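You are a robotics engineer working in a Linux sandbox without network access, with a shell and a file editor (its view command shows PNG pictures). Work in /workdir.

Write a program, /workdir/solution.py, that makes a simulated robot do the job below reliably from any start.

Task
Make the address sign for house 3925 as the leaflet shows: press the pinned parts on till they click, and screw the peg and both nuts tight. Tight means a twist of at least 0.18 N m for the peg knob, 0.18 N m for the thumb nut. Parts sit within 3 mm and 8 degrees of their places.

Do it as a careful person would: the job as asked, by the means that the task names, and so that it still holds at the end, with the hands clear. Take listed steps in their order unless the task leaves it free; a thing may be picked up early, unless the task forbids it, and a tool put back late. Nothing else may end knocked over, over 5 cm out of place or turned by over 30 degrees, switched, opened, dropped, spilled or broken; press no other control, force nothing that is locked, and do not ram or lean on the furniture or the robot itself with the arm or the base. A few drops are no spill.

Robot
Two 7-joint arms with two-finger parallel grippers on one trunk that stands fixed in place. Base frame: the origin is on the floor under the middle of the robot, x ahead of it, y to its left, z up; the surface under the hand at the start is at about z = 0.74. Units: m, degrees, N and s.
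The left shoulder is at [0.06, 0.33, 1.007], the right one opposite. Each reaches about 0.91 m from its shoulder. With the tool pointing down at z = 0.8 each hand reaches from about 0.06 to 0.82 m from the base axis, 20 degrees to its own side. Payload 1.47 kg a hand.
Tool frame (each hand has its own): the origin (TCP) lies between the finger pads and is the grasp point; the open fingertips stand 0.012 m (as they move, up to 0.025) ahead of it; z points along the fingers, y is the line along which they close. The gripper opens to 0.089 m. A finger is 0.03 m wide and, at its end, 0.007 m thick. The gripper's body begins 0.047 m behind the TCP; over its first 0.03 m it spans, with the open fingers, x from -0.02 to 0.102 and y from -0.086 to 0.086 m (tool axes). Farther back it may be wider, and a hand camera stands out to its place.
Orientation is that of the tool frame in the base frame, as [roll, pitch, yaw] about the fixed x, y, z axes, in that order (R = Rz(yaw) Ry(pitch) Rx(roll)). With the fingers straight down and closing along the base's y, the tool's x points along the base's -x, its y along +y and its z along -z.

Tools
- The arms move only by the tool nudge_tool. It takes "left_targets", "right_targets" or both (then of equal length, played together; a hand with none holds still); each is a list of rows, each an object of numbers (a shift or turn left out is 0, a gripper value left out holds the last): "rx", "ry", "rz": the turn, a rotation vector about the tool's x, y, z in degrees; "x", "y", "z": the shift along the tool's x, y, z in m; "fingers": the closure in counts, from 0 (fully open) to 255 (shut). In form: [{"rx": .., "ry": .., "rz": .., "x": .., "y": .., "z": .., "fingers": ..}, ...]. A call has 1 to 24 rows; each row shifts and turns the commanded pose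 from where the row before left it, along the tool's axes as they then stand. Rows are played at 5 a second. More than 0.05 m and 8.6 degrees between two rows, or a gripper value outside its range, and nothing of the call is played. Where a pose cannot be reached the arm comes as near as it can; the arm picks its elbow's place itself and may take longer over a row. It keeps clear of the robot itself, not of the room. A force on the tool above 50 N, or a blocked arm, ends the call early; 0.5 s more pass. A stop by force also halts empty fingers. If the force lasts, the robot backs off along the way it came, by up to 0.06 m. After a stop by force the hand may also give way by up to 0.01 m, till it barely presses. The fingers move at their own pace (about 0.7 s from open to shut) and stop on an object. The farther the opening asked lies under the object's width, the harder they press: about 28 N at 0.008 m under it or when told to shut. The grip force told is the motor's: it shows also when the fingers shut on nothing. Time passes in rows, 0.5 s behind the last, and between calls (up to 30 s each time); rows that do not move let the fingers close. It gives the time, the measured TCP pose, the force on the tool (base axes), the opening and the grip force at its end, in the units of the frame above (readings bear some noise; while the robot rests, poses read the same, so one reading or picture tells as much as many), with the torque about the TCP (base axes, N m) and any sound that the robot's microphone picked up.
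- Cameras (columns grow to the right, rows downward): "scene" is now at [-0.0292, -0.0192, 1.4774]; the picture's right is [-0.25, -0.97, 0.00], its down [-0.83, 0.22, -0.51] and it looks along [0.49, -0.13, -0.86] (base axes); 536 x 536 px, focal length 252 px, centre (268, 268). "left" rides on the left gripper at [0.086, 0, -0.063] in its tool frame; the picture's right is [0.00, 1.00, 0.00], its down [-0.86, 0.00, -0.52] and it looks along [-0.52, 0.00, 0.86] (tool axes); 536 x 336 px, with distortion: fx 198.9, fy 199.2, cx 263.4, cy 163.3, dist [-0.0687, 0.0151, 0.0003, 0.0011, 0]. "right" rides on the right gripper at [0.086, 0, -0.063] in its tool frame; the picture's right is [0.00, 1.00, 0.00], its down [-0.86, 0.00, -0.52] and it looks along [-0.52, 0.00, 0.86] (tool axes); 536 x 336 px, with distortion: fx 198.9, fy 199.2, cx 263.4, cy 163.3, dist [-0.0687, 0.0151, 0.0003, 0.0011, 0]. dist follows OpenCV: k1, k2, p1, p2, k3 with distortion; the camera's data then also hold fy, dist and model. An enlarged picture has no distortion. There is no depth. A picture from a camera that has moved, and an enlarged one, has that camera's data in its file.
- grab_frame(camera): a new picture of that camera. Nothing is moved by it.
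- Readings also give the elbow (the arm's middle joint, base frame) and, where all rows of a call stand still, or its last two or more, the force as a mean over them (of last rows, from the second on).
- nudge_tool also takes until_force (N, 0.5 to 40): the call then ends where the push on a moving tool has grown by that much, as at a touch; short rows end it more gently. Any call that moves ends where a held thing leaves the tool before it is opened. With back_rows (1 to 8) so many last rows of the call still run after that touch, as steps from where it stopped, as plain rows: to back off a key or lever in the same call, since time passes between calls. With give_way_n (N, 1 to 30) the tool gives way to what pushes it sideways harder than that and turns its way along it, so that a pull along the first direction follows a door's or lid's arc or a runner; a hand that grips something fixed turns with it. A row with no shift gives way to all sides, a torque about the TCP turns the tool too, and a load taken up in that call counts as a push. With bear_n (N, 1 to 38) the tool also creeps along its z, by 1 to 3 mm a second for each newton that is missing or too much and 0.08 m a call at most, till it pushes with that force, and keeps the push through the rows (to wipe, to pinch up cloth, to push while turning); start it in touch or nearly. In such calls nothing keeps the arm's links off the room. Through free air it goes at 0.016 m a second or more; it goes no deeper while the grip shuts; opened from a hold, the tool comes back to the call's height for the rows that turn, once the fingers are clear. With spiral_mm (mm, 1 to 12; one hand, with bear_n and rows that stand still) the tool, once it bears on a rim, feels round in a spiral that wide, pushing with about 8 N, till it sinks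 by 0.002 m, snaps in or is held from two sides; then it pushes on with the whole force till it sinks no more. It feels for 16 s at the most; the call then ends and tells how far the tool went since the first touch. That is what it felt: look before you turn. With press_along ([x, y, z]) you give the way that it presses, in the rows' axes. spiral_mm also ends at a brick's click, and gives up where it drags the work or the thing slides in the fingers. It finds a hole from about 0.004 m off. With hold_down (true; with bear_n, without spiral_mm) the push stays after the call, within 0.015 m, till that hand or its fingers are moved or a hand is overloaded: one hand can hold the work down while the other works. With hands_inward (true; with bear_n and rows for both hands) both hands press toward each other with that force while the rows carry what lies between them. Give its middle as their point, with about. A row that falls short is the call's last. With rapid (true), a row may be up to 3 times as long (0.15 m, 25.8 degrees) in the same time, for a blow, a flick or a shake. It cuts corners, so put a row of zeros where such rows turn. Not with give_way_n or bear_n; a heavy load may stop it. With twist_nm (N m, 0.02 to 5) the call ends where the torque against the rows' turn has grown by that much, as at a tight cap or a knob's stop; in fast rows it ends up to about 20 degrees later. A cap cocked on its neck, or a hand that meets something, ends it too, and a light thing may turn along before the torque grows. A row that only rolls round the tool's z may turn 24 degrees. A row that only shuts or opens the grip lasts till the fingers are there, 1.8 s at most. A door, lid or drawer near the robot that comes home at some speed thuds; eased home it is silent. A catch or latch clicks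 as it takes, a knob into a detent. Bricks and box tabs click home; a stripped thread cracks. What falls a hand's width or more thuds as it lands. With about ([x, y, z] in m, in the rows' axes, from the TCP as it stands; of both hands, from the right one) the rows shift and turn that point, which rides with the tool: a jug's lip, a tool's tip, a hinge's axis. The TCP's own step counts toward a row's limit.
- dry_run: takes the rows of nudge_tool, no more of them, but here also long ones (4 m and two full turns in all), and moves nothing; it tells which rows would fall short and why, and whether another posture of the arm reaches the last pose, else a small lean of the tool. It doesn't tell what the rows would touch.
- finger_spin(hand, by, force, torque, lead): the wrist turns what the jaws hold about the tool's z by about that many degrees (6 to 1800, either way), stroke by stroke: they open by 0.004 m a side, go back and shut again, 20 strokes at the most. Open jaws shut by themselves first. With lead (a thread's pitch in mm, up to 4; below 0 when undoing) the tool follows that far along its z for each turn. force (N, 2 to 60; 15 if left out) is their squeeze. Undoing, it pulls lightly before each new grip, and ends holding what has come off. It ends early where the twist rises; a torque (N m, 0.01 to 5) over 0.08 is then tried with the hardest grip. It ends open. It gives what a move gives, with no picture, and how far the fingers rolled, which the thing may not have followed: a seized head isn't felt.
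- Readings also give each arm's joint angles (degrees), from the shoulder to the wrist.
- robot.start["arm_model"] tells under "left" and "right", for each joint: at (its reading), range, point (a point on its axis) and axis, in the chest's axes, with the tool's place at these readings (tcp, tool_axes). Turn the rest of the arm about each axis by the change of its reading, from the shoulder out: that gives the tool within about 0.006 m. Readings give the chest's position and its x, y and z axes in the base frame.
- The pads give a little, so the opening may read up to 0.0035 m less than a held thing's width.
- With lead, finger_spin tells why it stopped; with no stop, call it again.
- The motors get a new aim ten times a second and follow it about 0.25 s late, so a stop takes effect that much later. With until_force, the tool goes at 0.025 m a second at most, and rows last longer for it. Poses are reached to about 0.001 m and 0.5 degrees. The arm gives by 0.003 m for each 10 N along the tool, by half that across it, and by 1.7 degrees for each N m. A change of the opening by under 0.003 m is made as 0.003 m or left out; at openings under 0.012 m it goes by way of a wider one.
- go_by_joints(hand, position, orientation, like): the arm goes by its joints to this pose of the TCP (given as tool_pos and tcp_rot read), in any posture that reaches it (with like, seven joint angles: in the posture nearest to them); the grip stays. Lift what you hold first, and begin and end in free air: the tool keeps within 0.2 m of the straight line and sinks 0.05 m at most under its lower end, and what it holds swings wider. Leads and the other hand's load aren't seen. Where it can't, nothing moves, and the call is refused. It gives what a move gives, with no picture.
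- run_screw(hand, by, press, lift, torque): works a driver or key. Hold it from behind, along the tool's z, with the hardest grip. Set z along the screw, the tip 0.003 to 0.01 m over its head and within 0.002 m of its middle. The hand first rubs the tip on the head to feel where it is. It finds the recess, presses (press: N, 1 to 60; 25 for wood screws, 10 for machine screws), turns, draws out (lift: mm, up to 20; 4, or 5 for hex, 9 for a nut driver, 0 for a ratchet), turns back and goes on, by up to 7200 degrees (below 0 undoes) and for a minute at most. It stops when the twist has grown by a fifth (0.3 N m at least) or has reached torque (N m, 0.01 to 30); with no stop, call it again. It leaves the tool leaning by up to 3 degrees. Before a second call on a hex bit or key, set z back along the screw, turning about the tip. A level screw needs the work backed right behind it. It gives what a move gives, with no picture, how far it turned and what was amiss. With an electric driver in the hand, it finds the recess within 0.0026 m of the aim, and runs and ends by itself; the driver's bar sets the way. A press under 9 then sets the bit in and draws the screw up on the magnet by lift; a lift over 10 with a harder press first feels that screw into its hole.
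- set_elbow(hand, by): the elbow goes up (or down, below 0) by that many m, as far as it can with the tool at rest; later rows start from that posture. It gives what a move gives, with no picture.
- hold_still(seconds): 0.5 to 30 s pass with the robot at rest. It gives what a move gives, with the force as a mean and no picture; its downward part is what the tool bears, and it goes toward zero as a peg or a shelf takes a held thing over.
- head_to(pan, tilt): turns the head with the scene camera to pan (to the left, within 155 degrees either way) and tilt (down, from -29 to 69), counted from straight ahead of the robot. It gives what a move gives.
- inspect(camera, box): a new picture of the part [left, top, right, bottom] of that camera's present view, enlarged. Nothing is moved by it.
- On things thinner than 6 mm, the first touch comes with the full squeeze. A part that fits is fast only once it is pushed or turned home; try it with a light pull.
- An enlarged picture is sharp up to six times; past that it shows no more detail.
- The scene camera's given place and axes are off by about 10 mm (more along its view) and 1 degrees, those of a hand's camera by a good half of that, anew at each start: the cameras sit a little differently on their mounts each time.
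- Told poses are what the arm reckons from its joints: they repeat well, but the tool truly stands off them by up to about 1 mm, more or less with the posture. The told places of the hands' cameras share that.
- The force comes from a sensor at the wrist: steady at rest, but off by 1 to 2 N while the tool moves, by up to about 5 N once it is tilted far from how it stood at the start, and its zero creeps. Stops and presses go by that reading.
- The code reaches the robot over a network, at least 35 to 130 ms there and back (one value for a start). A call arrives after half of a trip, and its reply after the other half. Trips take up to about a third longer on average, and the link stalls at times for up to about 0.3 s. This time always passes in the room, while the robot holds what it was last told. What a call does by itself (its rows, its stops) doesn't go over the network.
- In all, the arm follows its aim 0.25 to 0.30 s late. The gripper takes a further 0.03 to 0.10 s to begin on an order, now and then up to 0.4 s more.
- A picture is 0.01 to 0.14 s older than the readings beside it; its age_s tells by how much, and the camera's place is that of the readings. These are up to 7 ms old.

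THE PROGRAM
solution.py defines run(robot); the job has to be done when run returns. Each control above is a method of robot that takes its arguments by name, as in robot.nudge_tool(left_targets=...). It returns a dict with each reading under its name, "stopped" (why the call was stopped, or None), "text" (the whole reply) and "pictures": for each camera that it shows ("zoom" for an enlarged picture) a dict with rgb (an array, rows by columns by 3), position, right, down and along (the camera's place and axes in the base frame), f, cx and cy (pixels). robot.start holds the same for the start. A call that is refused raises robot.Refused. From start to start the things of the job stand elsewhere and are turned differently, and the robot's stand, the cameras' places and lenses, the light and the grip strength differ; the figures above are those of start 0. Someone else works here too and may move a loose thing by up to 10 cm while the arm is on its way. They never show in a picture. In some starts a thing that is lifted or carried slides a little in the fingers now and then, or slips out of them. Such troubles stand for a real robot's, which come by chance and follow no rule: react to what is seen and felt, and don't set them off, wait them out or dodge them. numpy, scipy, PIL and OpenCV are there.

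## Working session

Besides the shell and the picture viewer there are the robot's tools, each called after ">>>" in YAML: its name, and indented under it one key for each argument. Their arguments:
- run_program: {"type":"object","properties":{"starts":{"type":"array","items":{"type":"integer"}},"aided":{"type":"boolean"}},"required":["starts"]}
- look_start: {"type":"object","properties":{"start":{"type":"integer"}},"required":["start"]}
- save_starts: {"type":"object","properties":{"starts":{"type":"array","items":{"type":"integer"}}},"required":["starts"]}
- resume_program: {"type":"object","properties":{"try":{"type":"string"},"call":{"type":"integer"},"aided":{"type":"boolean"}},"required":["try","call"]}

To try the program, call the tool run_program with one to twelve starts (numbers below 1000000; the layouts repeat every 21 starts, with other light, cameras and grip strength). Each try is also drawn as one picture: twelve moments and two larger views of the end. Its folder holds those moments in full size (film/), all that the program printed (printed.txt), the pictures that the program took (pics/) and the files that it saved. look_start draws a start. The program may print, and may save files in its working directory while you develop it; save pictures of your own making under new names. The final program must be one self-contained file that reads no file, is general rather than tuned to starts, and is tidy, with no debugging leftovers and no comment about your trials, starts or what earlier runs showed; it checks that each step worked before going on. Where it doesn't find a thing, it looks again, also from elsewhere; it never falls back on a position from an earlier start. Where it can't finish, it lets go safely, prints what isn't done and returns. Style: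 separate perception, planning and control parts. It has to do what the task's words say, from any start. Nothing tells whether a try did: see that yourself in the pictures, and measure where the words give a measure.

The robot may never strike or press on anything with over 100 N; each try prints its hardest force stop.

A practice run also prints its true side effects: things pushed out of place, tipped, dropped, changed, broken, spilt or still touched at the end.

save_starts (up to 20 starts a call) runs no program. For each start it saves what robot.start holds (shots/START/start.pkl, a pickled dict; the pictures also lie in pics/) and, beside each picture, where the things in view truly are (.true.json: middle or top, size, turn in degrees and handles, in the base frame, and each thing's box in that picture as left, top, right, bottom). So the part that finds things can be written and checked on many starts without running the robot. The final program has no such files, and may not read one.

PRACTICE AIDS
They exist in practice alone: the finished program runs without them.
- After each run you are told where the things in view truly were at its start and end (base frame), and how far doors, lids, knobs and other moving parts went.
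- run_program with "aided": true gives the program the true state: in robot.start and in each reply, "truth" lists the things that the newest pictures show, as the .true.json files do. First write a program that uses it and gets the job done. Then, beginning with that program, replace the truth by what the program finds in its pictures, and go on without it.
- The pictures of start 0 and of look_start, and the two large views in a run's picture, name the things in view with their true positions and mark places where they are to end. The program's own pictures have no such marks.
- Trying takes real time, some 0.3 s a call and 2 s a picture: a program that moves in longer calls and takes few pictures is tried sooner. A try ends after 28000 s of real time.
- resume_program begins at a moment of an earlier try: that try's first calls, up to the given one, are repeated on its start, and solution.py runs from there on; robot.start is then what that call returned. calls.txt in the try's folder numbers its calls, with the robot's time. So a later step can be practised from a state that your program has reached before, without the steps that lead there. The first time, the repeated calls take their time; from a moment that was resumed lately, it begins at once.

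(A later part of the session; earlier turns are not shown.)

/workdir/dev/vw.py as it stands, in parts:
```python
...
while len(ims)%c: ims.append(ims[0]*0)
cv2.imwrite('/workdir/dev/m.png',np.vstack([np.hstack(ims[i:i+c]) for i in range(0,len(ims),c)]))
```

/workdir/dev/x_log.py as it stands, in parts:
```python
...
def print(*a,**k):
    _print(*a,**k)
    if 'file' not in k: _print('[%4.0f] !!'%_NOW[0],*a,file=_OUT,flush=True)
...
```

>>> run_program:
  starts: [42,44,60,50,53,24,41,47,48,49,51,56]

```text
start 42: the program ran to its end; ended at 1235 s after 481 calls; force stops 0; side effects: none; picture: runs/018_start42/film.png
truly, at the start (base frame, m): lantern ornament middle [0.49, 0.179, 0.765], turned -90.0 degrees; hanger batten middle [0.411, 0.17, 0.76], turned -180.0 degrees; planter frame middle [0.582, -0.593, 0.784], turned 18.0 degrees; planter slat middle [0.409, -0.24, 0.759], turned -22.0 degrees; planter slat middle [0.424, -0.478, 0.759], turned 3.0 degrees; digit five middle [0.486, 0.06, 0.76], turned -90.0 degrees; digit three middle [0.486, -0.037, 0.76], turned -90.0 degrees; digit two middle [0.485, -0.134, 0.76], turned -90.0 degrees; digit nine middle [0.485, -0.231, 0.76], turned -90.0 degrees; wooden daisy middle [0.482, -0.325, 0.762], turned -90.0 degrees; wooden daisy middle [0.482, -0.405, 0.762], turned -90.0 degrees; wooden daisy middle [0.482, -0.485, 0.762], turned -90.0 degrees; peg knob middle [0.393, 0.05, 0.771], turned -49.0 degrees; thumb nut middle [0.419, -0.066, 0.764], turned 73.0 degrees; thumb nut middle [0.354, -0.032, 0.752], turned -54.0 degrees; project board middle [0.54, -0.13, 0.751], turned -90.0 degrees
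truly, at the end (base frame, m): lantern ornament middle [0.625, 0.082, 0.777], turned -90.0 degrees; hanger batten middle [0.625, 0.178, 0.772], turned -90.0 degrees; planter frame middle [0.626, -0.393, 0.799], turned -90.0 degrees; planter slat middle [0.626, -0.372, 0.828], turned -90.0 degrees; planter slat middle [0.626, -0.414, 0.828], turned 90.0 degrees; digit five middle [0.626, -0.228, 0.773], turned -90.0 degrees; digit three middle [0.626, -0.006, 0.773], turned -90.0 degrees; digit two middle [0.625, -0.155, 0.773], turned -90.0 degrees; digit nine middle [0.625, -0.081, 0.773], turned -90.0 degrees; wooden daisy middle [0.626, -0.294, 0.774], turned -90.0 degrees; wooden daisy middle [0.675, -0.311, 0.774], turned -54.0 degrees; wooden daisy middle [0.577, -0.312, 0.774], turned -90.0 degrees; peg knob middle [0.624, 0.119, 0.789], turned 116.0 degrees; thumb nut middle [0.572, 0.162, 0.786], turned -116.0 degrees; thumb nut middle [0.676, 0.163, 0.786], turned 107.0 degrees
hanger batten: it does not lie as it seemed to
hanger batten: it needs a closer look
The sign is complete.

start 44: the program ran to its end; ended at 1867 s after 732 calls; force stops 0; side effects: none; picture: runs/018_start44/film.png
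truly, at the start (base frame, m): lantern ornament middle [0.54, 0.279, 0.765], turned -90.0 degrees; hanger batten middle [0.461, 0.27, 0.76], turned -180.0 degrees; planter frame middle [0.58, -0.504, 0.783], turned -8.0 degrees; planter slat middle [0.462, -0.18, 0.759], turned 0.0 degrees; planter slat middle [0.462, -0.365, 0.759], turned 0.0 degrees; digit five middle [0.536, 0.16, 0.76], turned -90.0 degrees; digit three middle [0.517, 0.065, 0.76], turned 165.0 degrees; digit two middle [0.535, -0.034, 0.76], turned -90.0 degrees; digit nine middle [0.549, -0.117, 0.76], turned 131.0 degrees; wooden daisy middle [0.52, -0.218, 0.762], turned 20.0 degrees; wooden daisy middle [0.542, -0.297, 0.762], turned 43.0 degrees; wooden daisy middle [0.682, -0.365, 0.762], turned 2.0 degrees; peg knob middle [0.522, 0.353, 0.771], turned -6.0 degrees; thumb nut middle [0.421, -0.074, 0.764], turned 110.0 degrees; thumb nut middle [0.404, 0.148, 0.752], turned -20.0 degrees; project board middle [0.59, -0.03, 0.751], turned -90.0 degrees
truly, at the end (base frame, m): lantern ornament middle [0.675, 0.183, 0.777], turned -90.0 degrees; hanger batten middle [0.675, 0.279, 0.772], turned -90.0 degrees; planter frame middle [0.676, -0.294, 0.799], turned -90.0 degrees; planter slat middle [0.676, -0.273, 0.828], turned -90.0 degrees; planter slat middle [0.676, -0.315, 0.828], turned -90.0 degrees; digit five middle [0.676, -0.129, 0.773], turned -90.0 degrees; digit three middle [0.676, 0.093, 0.773], turned -90.0 degrees; digit two middle [0.675, -0.055, 0.773], turned -90.0 degrees; digit nine middle [0.675, 0.019, 0.773], turned -90.0 degrees; wooden daisy middle [0.676, -0.195, 0.774], turned 18.0 degrees; wooden daisy middle [0.725, -0.212, 0.774], turned 90.0 degrees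; wooden daisy middle [0.627, -0.212, 0.774], turned -18.0 degrees; peg knob middle [0.674, 0.218, 0.789], turned 140.0 degrees; thumb nut middle [0.726, 0.262, 0.786], turned -78.0 degrees; thumb nut middle [0.622, 0.262, 0.786], turned 134.0 degrees
upper slat: it is not in the fingers
digit three: it is not in the fingers
digit two: it is not in the fingers
hanger batten: it needs a closer look
The sign is complete.

start 60: the program ran to its end; ended at 1839 s after 689 calls; force stops 0; side effects: none; picture: runs/018_start60/film.png
truly, at the start (base frame, m): lantern ornament middle [0.44, 0.279, 0.765], turned -90.0 degrees; hanger batten middle [0.346, 0.34, 0.76], turned 171.0 degrees; planter frame middle [0.565, -0.41, 0.787], turned -90.0 degrees; planter slat middle [0.362, -0.18, 0.759], turned 0.0 degrees; planter slat middle [0.362, -0.365, 0.759], turned 0.0 degrees; digit five middle [0.365, -0.01, 0.76], turned -29.0 degrees; digit three middle [0.436, 0.063, 0.76], turned -90.0 degrees; digit two middle [0.435, -0.034, 0.76], turned -90.0 degrees; digit nine middle [0.435, -0.131, 0.76], turned -90.0 degrees; wooden daisy middle [0.432, -0.225, 0.762], turned -90.0 degrees; wooden daisy middle [0.432, -0.305, 0.762], turned -90.0 degrees; wooden daisy middle [0.419, -0.475, 0.76], turned -41.0 degrees; peg knob middle [0.369, 0.08, 0.771], turned 109.0 degrees; thumb nut middle [0.37, 0.184, 0.764], turned 141.0 degrees; thumb nut middle [0.304, -0.147, 0.752], turned 106.0 degrees; project board middle [0.49, -0.03, 0.751], turned -90.0 degrees
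truly, at the end (base frame, m): lantern ornament middle [0.575, 0.183, 0.777], turned -90.0 degrees; hanger batten middle [0.574, 0.279, 0.772], turned -90.0 degrees; planter frame middle [0.576, -0.293, 0.799], turned -90.0 degrees; planter slat middle [0.576, -0.272, 0.828], turned -90.0 degrees; planter slat middle [0.576, -0.314, 0.828], turned -90.0 degrees; digit five middle [0.576, -0.128, 0.773], turned -90.0 degrees; digit three middle [0.575, 0.094, 0.773], turned -90.0 degrees; digit two middle [0.575, -0.054, 0.773], turned -90.0 degrees; digit nine middle [0.575, 0.02, 0.773], turned -90.0 degrees; wooden daisy middle [0.576, -0.194, 0.774], turned -90.0 degrees; wooden daisy middle [0.625, -0.211, 0.774], turned -90.0 degrees; wooden daisy middle [0.527, -0.211, 0.774], turned -54.0 degrees; peg knob middle [0.574, 0.219, 0.789], turned -83.0 degrees; thumb nut middle [0.522, 0.263, 0.786], turned -49.0 degrees; thumb nut middle [0.626, 0.263, 0.786], turned -152.0 degrees
planter frame: it needs a closer look
planter frame: it has shifted in the fingers
yellow daisy: it is not in the fingers
The sign is complete.

start 50: the program ran to its end; ended at 1350 s after 511 calls; force stops 0; side effects: none; picture: runs/018_start50/film.png
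truly, at the start (base frame, m): lantern ornament middle [0.54, 0.379, 0.765], turned -90.0 degrees; hanger batten middle [0.455, 0.415, 0.76], turned 165.0 degrees; planter frame middle [0.653, -0.361, 0.787], turned 113.0 degrees; planter slat middle [0.454, -0.054, 0.759], turned 16.0 degrees; planter slat middle [0.422, -0.319, 0.759], turned 167.0 degrees; digit five middle [0.531, 0.287, 0.76], turned 22.0 degrees; digit three middle [0.536, 0.163, 0.76], turned -90.0 degrees; digit two middle [0.535, 0.066, 0.76], turned -90.0 degrees; digit nine middle [0.549, -0.019, 0.76], turned -12.0 degrees; wooden daisy middle [0.532, -0.125, 0.762], turned -90.0 degrees; wooden daisy middle [0.532, -0.205, 0.762], turned -90.0 degrees; wooden daisy middle [0.524, -0.31, 0.762], turned -143.0 degrees; peg knob middle [0.407, 0.113, 0.756], turned 18.0 degrees; thumb nut middle [0.404, 0.171, 0.753], turned -78.0 degrees; thumb nut middle [0.461, 0.2, 0.764], turned -145.0 degrees; project board middle [0.59, 0.07, 0.751], turned -90.0 degrees
truly, at the end (base frame, m): lantern ornament middle [0.675, 0.282, 0.777], turned -90.0 degrees; hanger batten middle [0.675, 0.378, 0.772], turned -90.0 degrees; planter frame middle [0.676, -0.194, 0.799], turned -90.0 degrees; planter slat middle [0.676, -0.215, 0.828], turned 90.0 degrees; planter slat middle [0.676, -0.173, 0.828], turned 90.0 degrees; digit five middle [0.676, -0.029, 0.773], turned -90.0 degrees; digit three middle [0.676, 0.193, 0.773], turned -90.0 degrees; digit two middle [0.676, 0.044, 0.773], turned -90.0 degrees; digit nine middle [0.675, 0.119, 0.773], turned -90.0 degrees; wooden daisy middle [0.676, -0.095, 0.774], turned -90.0 degrees; wooden daisy middle [0.725, -0.112, 0.774], turned -53.0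 degrees; wooden daisy middle [0.627, -0.113, 0.774], turned -125.0 degrees; peg knob middle [0.675, 0.318, 0.789], turned -170.0 degrees; thumb nut middle [0.726, 0.362, 0.786], turned 114.0 degrees; thumb nut middle [0.622, 0.361, 0.786], turned 19.0 degrees
orange daisy: it is not in the fingers
The sign is complete.

start 53: the program ran to its end; ended at 1439 s after 567 calls; force stops 0; side effects: none; picture: runs/018_start53/film.png
truly, at the start (base frame, m): lantern ornament middle [0.54, 0.279, 0.765], turned -90.0 degrees; hanger batten middle [0.461, 0.27, 0.76], turned -180.0 degrees; planter frame middle [0.677, -0.433, 0.787], turned -33.0 degrees; planter slat middle [0.462, -0.18, 0.759], turned 0.0 degrees; planter slat middle [0.425, -0.437, 0.759], turned 167.0 degrees; digit five middle [0.536, 0.16, 0.76], turned -90.0 degrees; digit three middle [0.505, 0.079, 0.76], turned -128.0 degrees; digit two middle [0.522, -0.045, 0.76], turned -78.0 degrees; digit nine middle [0.535, -0.131, 0.76], turned -90.0 degrees; wooden daisy middle [0.559, -0.218, 0.762], turned 65.0 degrees; wooden daisy middle [0.532, -0.305, 0.762], turned -90.0 degrees; wooden daisy middle [0.499, -0.482, 0.756], turned -147.0 degrees; peg knob middle [0.416, 0.093, 0.771], turned -92.0 degrees; thumb nut middle [0.404, -0.079, 0.752], turned 94.0 degrees; thumb nut middle [0.427, 0.039, 0.764], turned 124.0 degrees; project board middle [0.59, -0.03, 0.751], turned -90.0 degrees
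truly, at the end (base frame, m): lantern ornament middle [0.676, 0.184, 0.777], turned -90.0 degrees; hanger batten middle [0.674, 0.279, 0.772], turned -90.0 degrees; planter frame middle [0.677, -0.293, 0.799], turned -90.0 degrees; planter slat middle [0.677, -0.272, 0.828], turned -90.0 degrees; planter slat middle [0.677, -0.314, 0.828], turned 90.0 degrees; digit five middle [0.677, -0.128, 0.773], turned -90.0 degrees; digit three middle [0.676, 0.094, 0.773], turned -90.0 degrees; digit two middle [0.676, -0.054, 0.773], turned -90.0 degrees; digit nine middle [0.676, 0.02, 0.773], turned -90.0 degrees; wooden daisy middle [0.676, -0.194, 0.774], turned 55.0 degrees; wooden daisy middle [0.725, -0.211, 0.774], turned -54.0 degrees; wooden daisy middle [0.627, -0.211, 0.774], turned -162.0 degrees; peg knob middle [0.675, 0.219, 0.789], turned 79.0 degrees; thumb nut middle [0.727, 0.263, 0.786], turned 168.0 degrees; thumb nut middle [0.623, 0.263, 0.786], turned -68.0 degrees
planter frame: it needs a closer look
The sign is complete.

start 24: the program ran to its end; ended at 1540 s after 607 calls; force stops 0; side effects: none; picture: runs/018_start24/film.png
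truly, at the start (base frame, m): lantern ornament middle [0.513, 0.255, 0.765], turned -52.0 degrees; hanger batten middle [0.373, 0.206, 0.76], turned -30.0 degrees; planter frame middle [0.603, -0.57, 0.787], turned 34.0 degrees; planter slat middle [0.413, -0.218, 0.759], turned 15.0 degrees; planter slat middle [0.412, -0.465, 0.759], turned 0.0 degrees; digit five middle [0.459, 0.046, 0.76], turned -132.0 degrees; digit three middle [0.489, -0.059, 0.76], turned -160.0 degrees; digit two middle [0.485, -0.134, 0.76], turned -90.0 degrees; digit nine middle [0.485, -0.231, 0.76], turned -90.0 degrees; wooden daisy middle [0.482, -0.325, 0.762], turned -90.0 degrees; wooden daisy middle [0.482, -0.405, 0.762], turned -90.0 degrees; wooden daisy middle [0.487, -0.518, 0.762], turned 87.0 degrees; peg knob middle [0.374, 0.06, 0.771], turned 176.0 degrees; thumb nut middle [0.369, -0.032, 0.764], turned -79.0 degrees; thumb nut middle [0.516, 0.14, 0.764], turned 14.0 degrees; address plank middle [0.625, -0.125, 0.769], turned -90.0 degrees
truly, at the end (base frame, m): lantern ornament middle [0.626, 0.083, 0.777], turned -90.0 degrees; hanger batten middle [0.625, 0.179, 0.772], turned -90.0 degrees; planter frame middle [0.626, -0.393, 0.799], turned -90.0 degrees; planter slat middle [0.626, -0.372, 0.828], turned 90.0 degrees; planter slat middle [0.626, -0.414, 0.828], turned 90.0 degrees; digit five middle [0.626, -0.228, 0.773], turned -90.0 degrees; digit three middle [0.626, -0.006, 0.773], turned -90.0 degrees; digit two middle [0.626, -0.155, 0.773], turned -90.0 degrees; digit nine middle [0.625, -0.08, 0.773], turned -90.0 degrees; wooden daisy middle [0.626, -0.294, 0.774], turned -90.0 degrees; wooden daisy middle [0.675, -0.311, 0.774], turned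 -54.0 degrees; wooden daisy middle [0.577, -0.311, 0.774], turned 90.0 degrees; peg knob middle [0.625, 0.119, 0.789], turned -22.0 degrees; thumb nut middle [0.573, 0.163, 0.786], turned 85.0 degrees; thumb nut middle [0.677, 0.163, 0.786], turned -133.0 degrees
hanger batten: it is not in the fingers
far thumb nut: it is not in the fingers
The sign is complete.

start 41: the program ran to its end; ended at 1503 s after 589 calls; force stops 0; side effects: none; picture: runs/018_start41/film.png
truly, at the start (base frame, m): lantern ornament middle [0.39, 0.329, 0.765], turned -90.0 degrees; hanger batten middle [0.292, 0.421, 0.76], turned -13.0 degrees; planter frame middle [0.563, -0.399, 0.787], turned -113.0 degrees; planter slat middle [0.288, -0.114, 0.759], turned -31.0 degrees; planter slat middle [0.302, -0.288, 0.759], turned -3.0 degrees; digit five middle [0.343, 0.2, 0.76], turned 0.0 degrees; digit three middle [0.392, 0.102, 0.76], turned 94.0 degrees; digit two middle [0.385, 0.016, 0.76], turned -90.0 degrees; digit nine middle [0.385, -0.081, 0.76], turned -90.0 degrees; wooden daisy middle [0.4, -0.153, 0.762], turned -172.0 degrees; wooden daisy middle [0.382, -0.255, 0.762], turned -90.0 degrees; wooden daisy middle [0.42, -0.442, 0.747], turned -87.0 degrees; peg knob middle [0.268, 0.219, 0.771], turned 138.0 degrees; thumb nut middle [0.279, 0.116, 0.764], turned -107.0 degrees; thumb nut middle [0.279, 0.02, 0.764], turned 147.0 degrees; address plank middle [0.525, 0.025, 0.769], turned -90.0 degrees
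truly, at the end (base frame, m): lantern ornament middle [0.525, 0.231, 0.777], turned -90.0 degrees; hanger batten middle [0.525, 0.328, 0.772], turned -90.0 degrees; planter frame middle [0.526, -0.244, 0.799], turned -90.0 degrees; planter slat middle [0.526, -0.223, 0.828], turned -90.0 degrees; planter slat middle [0.526, -0.265, 0.828], turned -90.0 degrees; digit five middle [0.526, -0.079, 0.773], turned -90.0 degrees; digit three middle [0.526, 0.143, 0.773], turned -90.0 degrees; digit two middle [0.525, -0.005, 0.773], turned -90.0 degrees; digit nine middle [0.525, 0.069, 0.773], turned -90.0 degrees; wooden daisy middle [0.526, -0.145, 0.774], turned -162.0 degrees; wooden daisy middle [0.575, -0.162, 0.774], turned -55.0 degrees; wooden daisy middle [0.477, -0.162, 0.774], turned -90.0 degrees; peg knob middle [0.524, 0.268, 0.789], turned -50.0 degrees; thumb nut middle [0.472, 0.312, 0.786], turned 62.0 degrees; thumb nut middle [0.576, 0.312, 0.786], turned -45.0 degrees
digit five: it is not in the fingers
hanger batten: it is not in the fingers
far thumb nut: it is not in the fingers
The sign is complete.

start 47: the program ran to its end; ended at 1407 s after 530 calls; force stops 0; side effects: none; picture: runs/018_start47/film.png
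truly, at the start (base frame, m): lantern ornament middle [0.54, 0.279, 0.765], turned -90.0 degrees; hanger batten middle [0.461, 0.27, 0.76], turned -180.0 degrees; planter frame middle [0.702, -0.45, 0.787], turned -8.0 degrees; planter slat middle [0.462, -0.18, 0.759], turned 0.0 degrees; planter slat middle [0.445, -0.436, 0.759], turned -147.0 degrees; digit five middle [0.536, 0.16, 0.76], turned -90.0 degrees; digit three middle [0.553, 0.07, 0.76], turned 121.0 degrees; digit two middle [0.496, -0.064, 0.76], turned 5.0 degrees; digit nine middle [0.535, -0.131, 0.76], turned -90.0 degrees; wooden daisy middle [0.532, -0.225, 0.762], turned -90.0 degrees; wooden daisy middle [0.511, -0.313, 0.762], turned 163.0 degrees; wooden daisy middle [0.54, -0.483, 0.756], turned 167.0 degrees; peg knob middle [0.462, 0.13, 0.771], turned -90.0 degrees; thumb nut middle [0.462, 0.06, 0.764], turned -90.0 degrees; thumb nut middle [0.419, -0.011, 0.764], turned -160.0 degrees; project board middle [0.59, -0.03, 0.751], turned -90.0 degrees
truly, at the end (base frame, m): lantern ornament middle [0.675, 0.182, 0.777], turned -90.0 degrees; hanger batten middle [0.675, 0.279, 0.772], turned -90.0 degrees; planter frame middle [0.676, -0.293, 0.799], turned -90.0 degrees; planter slat middle [0.676, -0.272, 0.828], turned -90.0 degrees; planter slat middle [0.676, -0.314, 0.828], turned -90.0 degrees; digit five middle [0.676, -0.128, 0.773], turned -90.0 degrees; digit three middle [0.676, 0.094, 0.773], turned -90.0 degrees; digit two middle [0.675, -0.054, 0.773], turned -90.0 degrees; digit nine middle [0.675, 0.02, 0.773], turned -90.0 degrees; wooden daisy middle [0.676, -0.194, 0.774], turned -90.0 degrees; wooden daisy middle [0.725, -0.211, 0.774], turned 162.0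 degrees; wooden daisy middle [0.627, -0.211, 0.774], turned 162.0 degrees; peg knob middle [0.674, 0.219, 0.789], turned 79.0 degrees; thumb nut middle [0.726, 0.263, 0.786], turned 84.0 degrees; thumb nut middle [0.622, 0.263, 0.786], turned 3.0 degrees
planter frame: it needs a closer look
lantern: it is not in the fingers
hanger batten: it does not lie as it seemed to
The sign is complete.

start 48: the program ran to its end; ended at 1489 s after 567 calls; force stops 0; side effects: none; picture: runs/018_start48/film.png
truly, at the start (base frame, m): lantern ornament middle [0.379, 0.335, 0.765], turned -64.0 degrees; hanger batten middle [0.275, 0.288, 0.76], turned 4.0 degrees; planter frame middle [0.553, -0.483, 0.785], turned -73.0 degrees; planter slat middle [0.312, -0.18, 0.759], turned 0.0 degrees; planter slat middle [0.288, -0.417, 0.759], turned -29.0 degrees; digit five middle [0.37, 0.139, 0.76], turned -13.0 degrees; digit three middle [0.386, 0.063, 0.76], turned -90.0 degrees; digit two middle [0.373, -0.008, 0.76], turned -2.0 degrees; digit nine middle [0.385, -0.131, 0.76], turned -90.0 degrees; wooden daisy middle [0.393, -0.214, 0.762], turned 51.0 degrees; wooden daisy middle [0.352, -0.301, 0.762], turned 92.0 degrees; wooden daisy middle [0.388, -0.369, 0.762], turned 21.0 degrees; peg knob middle [0.294, 0.129, 0.771], turned -75.0 degrees; thumb nut middle [0.398, 0.244, 0.764], turned -92.0 degrees; thumb nut middle [0.3, -0.018, 0.764], turned 82.0 degrees; project board middle [0.44, -0.03, 0.751], turned -90.0 degrees
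truly, at the end (base frame, m): lantern ornament middle [0.525, 0.183, 0.777], turned -90.0 degrees; hanger batten middle [0.525, 0.279, 0.772], turned -90.0 degrees; planter frame middle [0.526, -0.293, 0.799], turned -90.0 degrees; planter slat middle [0.526, -0.272, 0.828], turned -90.0 degrees; planter slat middle [0.526, -0.314, 0.828], turned -90.0 degrees; digit five middle [0.526, -0.128, 0.773], turned -90.0 degrees; digit three middle [0.526, 0.094, 0.773], turned -90.0 degrees; digit two middle [0.525, -0.054, 0.773], turned -90.0 degrees; digit nine middle [0.525, 0.02, 0.773], turned -90.0 degrees; wooden daisy middle [0.526, -0.194, 0.774], turned 56.0 degrees; wooden daisy middle [0.575, -0.211, 0.774], turned 90.0 degrees; wooden daisy middle [0.477, -0.211, 0.774], turned 18.0 degrees; peg knob middle [0.525, 0.219, 0.789], turned 115.0 degrees; thumb nut middle [0.576, 0.263, 0.786], turned 66.0 degrees; thumb nut middle [0.472, 0.263, 0.786], turned -105.0 degrees
pink daisy: it does not go onto its pins
The sign is complete.

start 49: the program ran to its end; ended at 1492 s after 603 calls; force stops 0; side effects: none; picture: runs/018_start49/film.png
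truly, at the start (base frame, m): lantern ornament middle [0.391, 0.172, 0.765], turned -104.0 degrees; hanger batten middle [0.28, 0.274, 0.76], turned -168.0 degrees; planter frame middle [0.556, -0.463, 0.787], turned -22.0 degrees; planter slat middle [0.312, -0.18, 0.759], turned 0.0 degrees; planter slat middle [0.312, -0.365, 0.759], turned 0.0 degrees; digit five middle [0.283, 0.145, 0.76], turned 24.0 degrees; digit three middle [0.396, 0.073, 0.76], turned 10.0 degrees; digit two middle [0.385, -0.034, 0.76], turned -90.0 degrees; digit nine middle [0.389, -0.119, 0.76], turned -116.0 degrees; wooden daisy middle [0.374, -0.242, 0.762], turned 125.0 degrees; wooden daisy middle [0.382, -0.305, 0.762], turned -90.0 degrees; wooden daisy middle [0.387, -0.368, 0.762], turned -162.0 degrees; peg knob middle [0.276, 0.075, 0.771], turned -110.0 degrees; thumb nut middle [0.278, -0.061, 0.764], turned -115.0 degrees; thumb nut middle [0.269, -0.137, 0.764], turned 174.0 degrees; address plank middle [0.525, -0.025, 0.769], turned -90.0 degrees
truly, at the end (base frame, m): lantern ornament middle [0.525, 0.182, 0.777], turned -90.0 degrees; hanger batten middle [0.525, 0.279, 0.772], turned -90.0 degrees; planter frame middle [0.526, -0.293, 0.799], turned -90.0 degrees; planter slat middle [0.526, -0.314, 0.828], turned -90.0 degrees; planter slat middle [0.526, -0.272, 0.828], turned 90.0 degrees; digit five middle [0.526, -0.128, 0.773], turned -90.0 degrees; digit three middle [0.525, 0.094, 0.773], turned -90.0 degrees; digit two middle [0.525, -0.055, 0.773], turned -90.0 degrees; digit nine middle [0.525, 0.02, 0.773], turned -90.0 degrees; wooden daisy middle [0.526, -0.194, 0.774], turned 127.0 degrees; wooden daisy middle [0.575, -0.211, 0.774], turned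 -90.0 degrees; wooden daisy middle [0.477, -0.211, 0.774], turned -126.0 degrees; peg knob middle [0.524, 0.219, 0.789], turned 62.0 degrees; thumb nut middle [0.576, 0.263, 0.786], turned 53.0 degrees; thumb nut middle [0.472, 0.262, 0.786], turned -28.0 degrees
yellow daisy: it is not in the fingers
hanger batten: it is not in the fingers
hanger batten: no way to a pose: it found no way there; nothing moved
hanger batten: no way to a pose: it found no way there; nothing moved
hanger batten: no way to a pose: it found no way there; nothing moved
hanger batten: no way to a pose: it found no way there; nothing moved
hanger batten: no way to a pose: it found no way there; nothing moved
hanger batten: it is not in the fingers
The sign is complete.

start 51: the program ran to its end; ended at 1308 s after 501 calls; force stops 0; side effects: none; picture: runs/018_start51/film.png
truly, at the start (base frame, m): lantern ornament middle [0.49, 0.229, 0.765], turned -90.0 degrees; hanger batten middle [0.411, 0.22, 0.76], turned -180.0 degrees; planter frame middle [0.65, -0.531, 0.786], turned 31.0 degrees; planter slat middle [0.398, -0.244, 0.759], turned -10.0 degrees; planter slat middle [0.411, -0.498, 0.759], turned 163.0 degrees; digit five middle [0.486, 0.11, 0.76], turned -90.0 degrees; digit three middle [0.486, 0.013, 0.76], turned -90.0 degrees; digit two middle [0.485, -0.084, 0.76], turned -90.0 degrees; digit nine middle [0.474, -0.165, 0.76], turned 104.0 degrees; wooden daisy middle [0.465, -0.259, 0.762], turned -100.0 degrees; wooden daisy middle [0.482, -0.355, 0.762], turned -90.0 degrees; wooden daisy middle [0.538, -0.541, 0.747], turned -110.0 degrees; peg knob middle [0.371, 0.085, 0.771], turned 20.0 degrees; thumb nut middle [0.368, -0.085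, 0.764], turned -178.0 degrees; thumb nut middle [0.37, -0.022, 0.764], turned 46.0 degrees; project board middle [0.54, -0.08, 0.751], turned -90.0 degrees
truly, at the end (base frame, m): lantern ornament middle [0.625, 0.132, 0.777], turned -90.0 degrees; hanger batten middle [0.624, 0.228, 0.772], turned -90.0 degrees; planter frame middle [0.626, -0.344, 0.799], turned -90.0 degrees; planter slat middle [0.626, -0.323, 0.828], turned -90.0 degrees; planter slat middle [0.626, -0.365, 0.828], turned 90.0 degrees; digit five middle [0.626, -0.179, 0.773], turned -90.0 degrees; digit three middle [0.626, 0.043, 0.773], turned -90.0 degrees; digit two middle [0.625, -0.105, 0.773], turned -90.0 degrees; digit nine middle [0.625, -0.031, 0.773], turned -90.0 degrees; wooden daisy middle [0.626, -0.245, 0.774], turned -89.0 degrees; wooden daisy middle [0.675, -0.262, 0.774], turned -54.0 degrees; wooden daisy middle [0.577, -0.262, 0.774], turned -125.0 degrees; peg knob middle [0.624, 0.168, 0.789], turned 180.0 degrees; thumb nut middle [0.676, 0.212, 0.786], turned -16.0 degrees; thumb nut middle [0.572, 0.212, 0.786], turned -139.0 degrees
digit nine: it needs a closer look
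The sign is complete.

start 56: the program ran to its end; ended at 1323 s after 492 calls; force stops 0; side effects: none; picture: runs/018_start56/film.png
truly, at the start (base frame, m): lantern ornament middle [0.44, 0.229, 0.765], turned -90.0 degrees; hanger batten middle [0.361, 0.22, 0.76], turned -180.0 degrees; planter frame middle [0.59, -0.536, 0.785], turned 0.0 degrees; planter slat middle [0.362, -0.23, 0.759], turned 0.0 degrees; planter slat middle [0.353, -0.446, 0.759], turned -15.0 degrees; digit five middle [0.436, 0.11, 0.76], turned -90.0 degrees; digit three middle [0.417, 0.003, 0.76], turned -85.0 degrees; digit two middle [0.439, -0.095, 0.76], turned -19.0 degrees; digit nine middle [0.435, -0.181, 0.76], turned -90.0 degrees; wooden daisy middle [0.432, -0.275, 0.762], turned -90.0 degrees; wooden daisy middle [0.432, -0.355, 0.762], turned -90.0 degrees; wooden daisy middle [0.57, -0.414, 0.762], turned -176.0 degrees; peg knob middle [0.318, 0.005, 0.771], turned 11.0 degrees; thumb nut middle [0.354, 0.089, 0.764], turned -2.0 degrees; thumb nut middle [0.319, -0.052, 0.764], turned -6.0 degrees; project board middle [0.49, -0.08, 0.751], turned -90.0 degrees
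truly, at the end (base frame, m): lantern ornament middle [0.575, 0.132, 0.777], turned -90.0 degrees; hanger batten middle [0.575, 0.228, 0.772], turned -90.0 degrees; planter frame middle [0.576, -0.344, 0.799], turned -90.0 degrees; planter slat middle [0.576, -0.365, 0.828], turned 90.0 degrees; planter slat middle [0.576, -0.323, 0.828], turned -90.0 degrees; digit five middle [0.576, -0.179, 0.773], turned -90.0 degrees; digit three middle [0.575, 0.043, 0.773], turned -90.0 degrees; digit two middle [0.575, -0.106, 0.773], turned -90.0 degrees; digit nine middle [0.575, -0.031, 0.773], turned -90.0 degrees; wooden daisy middle [0.576, -0.245, 0.774], turned -90.0 degrees; wooden daisy middle [0.625, -0.262, 0.774], turned -90.0 degrees; wooden daisy middle [0.527, -0.262, 0.774], turned 164.0 degrees; peg knob middle [0.574, 0.168, 0.789], turned -162.0 degrees; thumb nut middle [0.626, 0.212, 0.786], turned 169.0 degrees; thumb nut middle [0.522, 0.212, 0.786], turned 153.0 degrees
hanger batten: it does not lie as it seemed to
The sign is complete.
```

```bash
cd /workdir; md5sum solution.py; ls runs/018_start49 runs/018_start49/film | head -40; head -c 600 runs/018_start49/calls.txt; echo; for d in runs/018_*; do echo "$d snaps $(grep -c -i 'snap' $d/calls.txt) torque $(grep -c 'rose to the torque' $d/calls.txt) spins $(grep -c finger_spin $d/calls.txt) crack $(grep -ci 'crack' $d/calls.txt) thud $(grep -ci 'thud' $d/calls.txt) left $(grep -c 'left the tool' $d/calls.txt)"; done; grep -n -i -B4 -A3 "refus\|no way" runs/018_start49/calls.txt | cut -c1-260 | head -70
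```

```text
33c25b8d6d7765b00387c1410789fa38  solution.py
runs/018_start49:
calls.txt
film
film.png
pics
printed.txt
solution.py

runs/018_start49/film:
00_0s.png
01_33s.png
02_72s.png
03_142s.png
04_219s.png
05_303s.png
06_413s.png
07_567s.png
08_859s.png
09_1075s.png
10_1280s.png
11_1492s.png
1 3.5 s go_by_joints
2 7.0 s go_by_joints
3 8.2 s head_to
4 8.2 s grab_frame
5 10.6 s go_by_joints
6 11.6 s hold_still
7 11.7 s inspect
8 13.4 s go_by_joints
9 14.4 s hold_still
10 14.5 s inspect
11 16.0 s go_by_joints
12 17.0 s nudge_tool
13 18.1 s hold_still
14 18.1 s inspect
15 19.3 s nudge_tool
16 21.5 s go_by_joints
17 22.5 s nudge_tool
18 23.5 s hold_still
19 23.6 s inspect
20 24.8 s nudge_tool
21 26.1 s go_by_joints
22 27.0 s nudge_tool
23 28.1 s hold_still
24 28.1 s inspect
25 29.3 s nudge_tool
26 33.5 s go_by_joints
27 34.4 s nudge_tool
28 35.5 s hold_still
29 35.5 s inspect
30 37.2 s
runs/018_start24 snaps 0 torque 0 spins 6 crack 0 thud 0 left 0
runs/018_start41 snaps 0 torque 0 spins 9 crack 0 thud 0 left 0
runs/018_start42 snaps 0 torque 0 spins 8 crack 0 thud 0 left 0
runs/018_start44 snaps 0 torque 0 spins 7 crack 0 thud 0 left 0
runs/018_start47 snaps 0 torque 0 spins 6 crack 0 thud 0 left 0
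runs/018_start48 snaps 0 torque 0 spins 8 crack 0 thud 0 left 0
runs/018_start49 snaps 0 torque 0 spins 6 crack 0 thud 0 left 0
runs/018_start50 snaps 0 torque 0 spins 8 crack 0 thud 0 left 0
runs/018_start51 snaps 0 torque 0 spins 6 crack 0 thud 0 left 0
runs/018_start53 snaps 0 torque 0 spins 7 crack 0 thud 0 left 0
runs/018_start56 snaps 0 torque 0 spins 8 crack 0 thud 0 left 0
runs/018_start60 snaps 0 torque 0 spins 7 crack 0 thud 0 left 0
```

View /workdir/runs/018_start49/film.png

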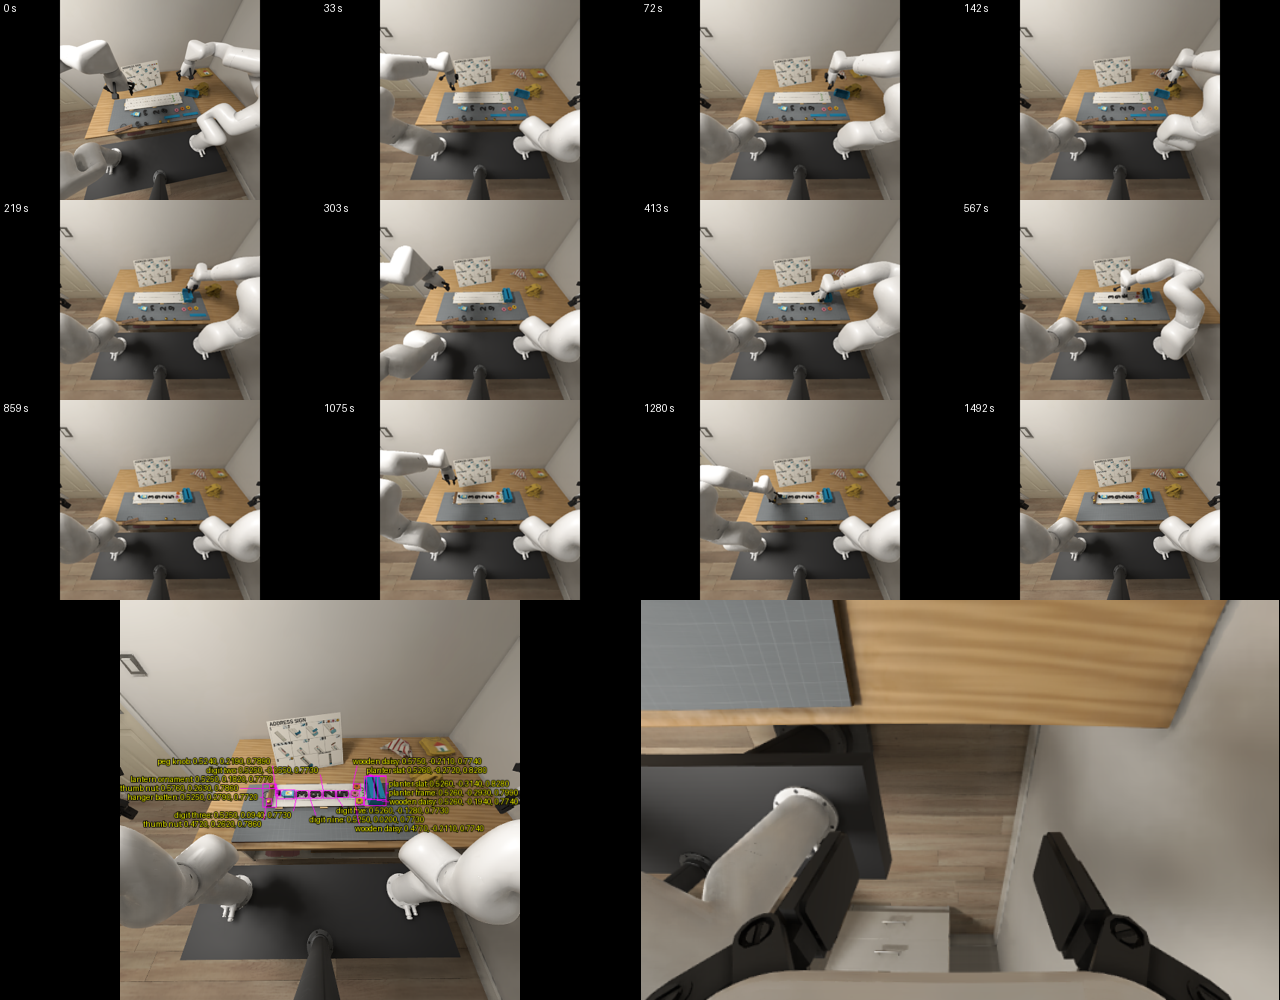

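```bash
cd /workdir; python3 - <<'E'
import numpy as np
# true end positions copied from the run reply: lantern, batten, frame, slat, slat, five, three, two, nine, daisy x3, peg, nut, nut
R={42:((.625,-.125),"625 82 625 178 626 -393 626 -372 626 -414 626 -228 626 -6 625 -155 625 -81 626 -294 675 -311 577 -312 624 119 572 162 676 163"),
44:((.675,-.025),"675 183 675 279 676 -294 676 -273 676 -315 676 -129 676 93 675 -55 675 19 676 -195 725 -212 627 -212 674 218 726 262 622 262"),
60:((.575,-.025),"575 183 574 279 576 -293 576 -272 576 -314 576 -128 575 94 575 -54 575 20 576 -194 625 -211 527 -211 574 219 522 263 626 263"),
50:((.675,.075),"675 282 675 378 676 -194 676 -215 676 -173 676 -29 676 193 676 44 675 119 676 -95 725 -112 627 -113 675 318 726 362 622 361"),
53:((.675,-.025),"676 184 674 279 677 -293 677 -272 677 -314 677 -128 676 94 676 -54 676 20 676 -194 725 -211 627 -211 675 219 727 263 623 263"),
24:((.625,-.125),"626 83 625 179 626 -393 626 -372 626 -414 626 -228 626 -6 626 -155 625 -80 626 -294 675 -311 577 -311 625 119 573 163 677 163"),
41:((.525,.025),"525 231 525 328 526 -244 526 -223 526 -265 526 -79 526 143 525 -5 525 69 526 -145 575 -162 477 -162 524 268 472 312 576 312"),
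47:((.675,-.025),"675 182 675 279 676 -293 676 -272 676 -314 676 -128 676 94 675 -54 675 20 676 -194 725 -211 627 -211 674 219 726 263 622 263"),
48:((.525,-.025),"525 183 525 279 526 -293 526 -272 526 -314 526 -128 526 94 525 -54 525 20 526 -194 575 -211 477 -211 525 219 576 263 472 263"),
49:((.525,-.025),"525 182 525 279 526 -293 526 -314 526 -272 526 -128 525 94 525 -55 525 20 526 -194 575 -211 477 -211 524 219 576 263 472 262"),
51:((.625,-.075),"625 132 624 228 626 -344 626 -323 626 -365 626 -179 626 43 625 -105 625 -31 626 -245 675 -262 577 -262 624 168 676 212 572 212"),
56:((.575,-.075),"575 132 575 228 576 -344 576 -365 576 -323 576 -179 575 43 575 -106 575 -31 576 -245 625 -262 527 -262 574 168 626 212 522 212")}
S=np.array([(0,207),(0,303),(0,-269),(0,-248),(0,-290),(0,-104),(0,118),(0,-30),(0,44),(0,-170),(49,-187),(-49,-187),(0,243),(52,287),(-52,287)])
for k,(p,t) in R.items():
    P=np.array(t.split(),float).reshape(-1,2)-np.array(p)*1000
    d=np.linalg.norm(P[:,None]-S,axis=2); print(k,'worst %.1f mm'%d.min(1).max(),len(set(d.argmin(1))),'seats')
E
awk '$2>790 && $2<1130' runs/018_start49/calls.txt | awk '{printf "%s:%s:%s ", $1,$2,substr($4,1,5); if ($5!="") printf "[%s %s %s] ",$5,$6,$7}'; echo; ls runs/018_start49/pics | tail -70 | tr '\n' ' '
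```

```text
42 worst 1.4 mm 15 seats
44 worst 1.0 mm 15 seats
60 worst 1.4 mm 15 seats
50 worst 1.4 mm 15 seats
53 worst 2.2 mm 15 seats
24 worst 1.4 mm 15 seats
41 worst 1.0 mm 15 seats
47 worst 1.4 mm 15 seats
48 worst 1.4 mm 15 seats
49 worst 1.4 mm 15 seats
51 worst 1.0 mm 15 seats
56 worst 1.0 mm 15 seats
386:802.8:finge 387:803.7:nudge 388:804.5:nudge 389:805.5:hold_ 390:805.6:inspe 391:808.9:nudge 392:810.7:go_by 393:812.1:nudge 394:813.0:nudge 395:814.1:hold_ 396:814.1:inspe 397:818.2:nudge 398:819.2:nudge 399:820.4:nudge 400:820.9:nudge 401:821.9:nudge 402:823.0:nudge 403:824.4:nudge 404:825.6:nudge 405:827.6:go_by 406:828.6:hold_ 407:828.7:inspe 408:830.6:go_by 409:831.7:hold_ 410:831.7:inspe 411:834.9:go_by 412:836.3:nudge 413:837.8:go_by 414:838.9:hold_ 415:838.9:inspe 416:841.7:go_by 417:842.7:hold_ 418:842.8:inspe 419:858.6:go_by 420:861.3:go_by 421:862.4:nudge 422:863.5:hold_ 423:863.5:inspe 424:864.7:nudge 425:867.2:go_by 426:868.4:nudge 427:869.4:hold_ 428:869.5:inspe 429:870.7:nudge 430:874.9:go_by 431:876.1:nudge 432:877.1:hold_ 433:877.2:inspe 434:891.6:nudge 435:894.5:go_by 436:895.5:nudge 437:896.5:hold_ 438:896.5:inspe 439:897.7:nudge 440:900.2:go_by 441:901.2:nudge 442:902.2:hold_ 443:902.3:inspe 444:903.5:nudge 445:907.8:go_by 446:908.7:nudge 447:909.8:hold_ 448:909.8:inspe 449:929.5:nudge 450:933.5:go_by 451:966.1:go_by 452:967.5:nudge 453:968.6:nudge 454:969.7:hold_ 455:969.7:inspe 456:972.9:nudge 457:974.1:nudge 458:975.5:nudge 459:981.0:nudge 460:981.7:nudge 461:982.2:nudge 462:983.0:nudge 463:984.0:nudge 464:984.9:nudge 465:986.4:nudge 466:987.6:nudge 467:989.9:go_by 468:991.0:hold_ 469:991.0:inspe 470:993.5:go_by 471:994.5:hold_ 472:994.5:inspe 473:998.2:go_by 474:999.0:nudge 475:1001.1:go_by 476:1002.1:hold_ 477:1002.2:inspe 478:1004.1:go_by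 479:1005.2:hold_ 480:1005.2:inspe 481:1021.2:go_by 482:1023.3:go_by 483:1024.3:nudge 484:1025.3:hold_ 485:1025.4:inspe 486:1026.5:nudge 487:1029.1:go_by 488:1030.0:nudge 489:1031.1:hold_ 490:1031.1:inspe 491:1032.3:nudge 492:1036.5:go_by 493:1037.5:nudge 494:1038.6:hold_ 495:1038.6:inspe 496:1048.8:nudge 497:1049.7:go_by 498:1051.1:nudge 499:1052.3:nudge 500:1053.3:hold_ 501:1053.4:inspe 502:1057.1:nudge 503:1058.1:nudge 504:1059.3:nudge 505:1062.6:nudge 506:1063.7:hold_ 507:1063.7:inspe 508:1064.9:nudge 509:1068.0:nudge 510:1069.8:nudge 511:1071.1:nudge 512:1072.1:nudge 513:1072.9:nudge 514:1073.9:hold_ 515:1074.0:inspe 516:1075.5:nudge 517:1077.6:go_by 518:1080.3:go_by 519:1082.2:nudge 520:1083.3:hold_ 521:1083.3:inspe 522:1084.5:nudge 523:1087.0:go_by 524:1088.2:nudge 525:1089.2:hold_ 526:1089.3:inspe 527:1090.5:nudge 528:1094.7:go_by 529:1095.9:nudge 530:1096.9:hold_ 531:1097.0:inspe 532:1126.6:nudge 533:1129.2:go_by 
440_zoom.json 440_zoom.png 451_zoom.json 451_zoom.png 454_zoom.json 454_zoom.png 459_zoom.json 459_zoom.png 462_zoom.json 462_zoom.png 468_zoom.json 468_zoom.png 473_zoom.json 473_zoom.png 478_zoom.json 478_zoom.png 483_zoom.json 483_zoom.png 488_zoom.json 488_zoom.png 494_zoom.json 494_zoom.png 507_zoom.json 507_zoom.png 521_zoom.json 521_zoom.png 524_zoom.json 524_zoom.png 529_zoom.json 529_zoom.png 532_zoom.json 532_zoom.png 538_zoom.json 538_zoom.png 543_zoom.json 543_zoom.png 548_zoom.json 548_zoom.png 554_zoom.json 554_zoom.png 560_zoom.json 560_zoom.png 568_zoom.json 568_zoom.png 575_zoom.json 575_zoom.png 580_zoom.json 580_zoom.png 585_zoom.json 585_zoom.png 593_zoom.json 593_zoom.png 599_zoom.json 599_zoom.png 611_zoom.json 611_zoom.png 617_zoom.json 617_zoom.png 622_zoom.json 622_zoom.png 627_zoom.json 627_zoom.png 634_zoom.json 634_zoom.png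 641_zoom.json 641_zoom.png 644_zoom.json 644_zoom.png 655_zoom.json 655_zoom.png 
```

```bash
cd /workdir; python3 - <<'E'
import glob,cv2,numpy as np
ims=[]
for s in (42,44,60,50,53,24,41,47,48,49,51,56):
    im=cv2.imread(sorted(glob.glob(f'runs/018_start{s}/film/11_*.png'))[0]); h,w=im.shape[:2]
    c=cv2.resize(im[int(.30*h):int(.60*h),int(.25*w):int(.80*w)],(560,306),interpolation=cv2.INTER_CUBIC); cv2.putText(c,str(s),(5,22),0,.7,(0,0,255),2); ims.append(c)
cv2.imwrite('dev/m.png',np.vstack([np.hstack(ims[i:i+3]) for i in range(0,12,3)]))
E
cat runs/018_*/printed.txt | sed 's/^[^:]*: //' | sort | uniq -c; grep -l "not in the fingers" runs/018_*/printed.txt | wc -l; cmp solution.py runs/018_start56/solution.py && echo same file
```

```text
     12 The sign is complete.
      1 it does not go onto its pins
      3 it does not lie as it seemed to
      1 it has shifted in the fingers
     14 it is not in the fingers
      6 it needs a closer look
      5 no way to a pose: it found no way there; nothing moved
7
same file
```

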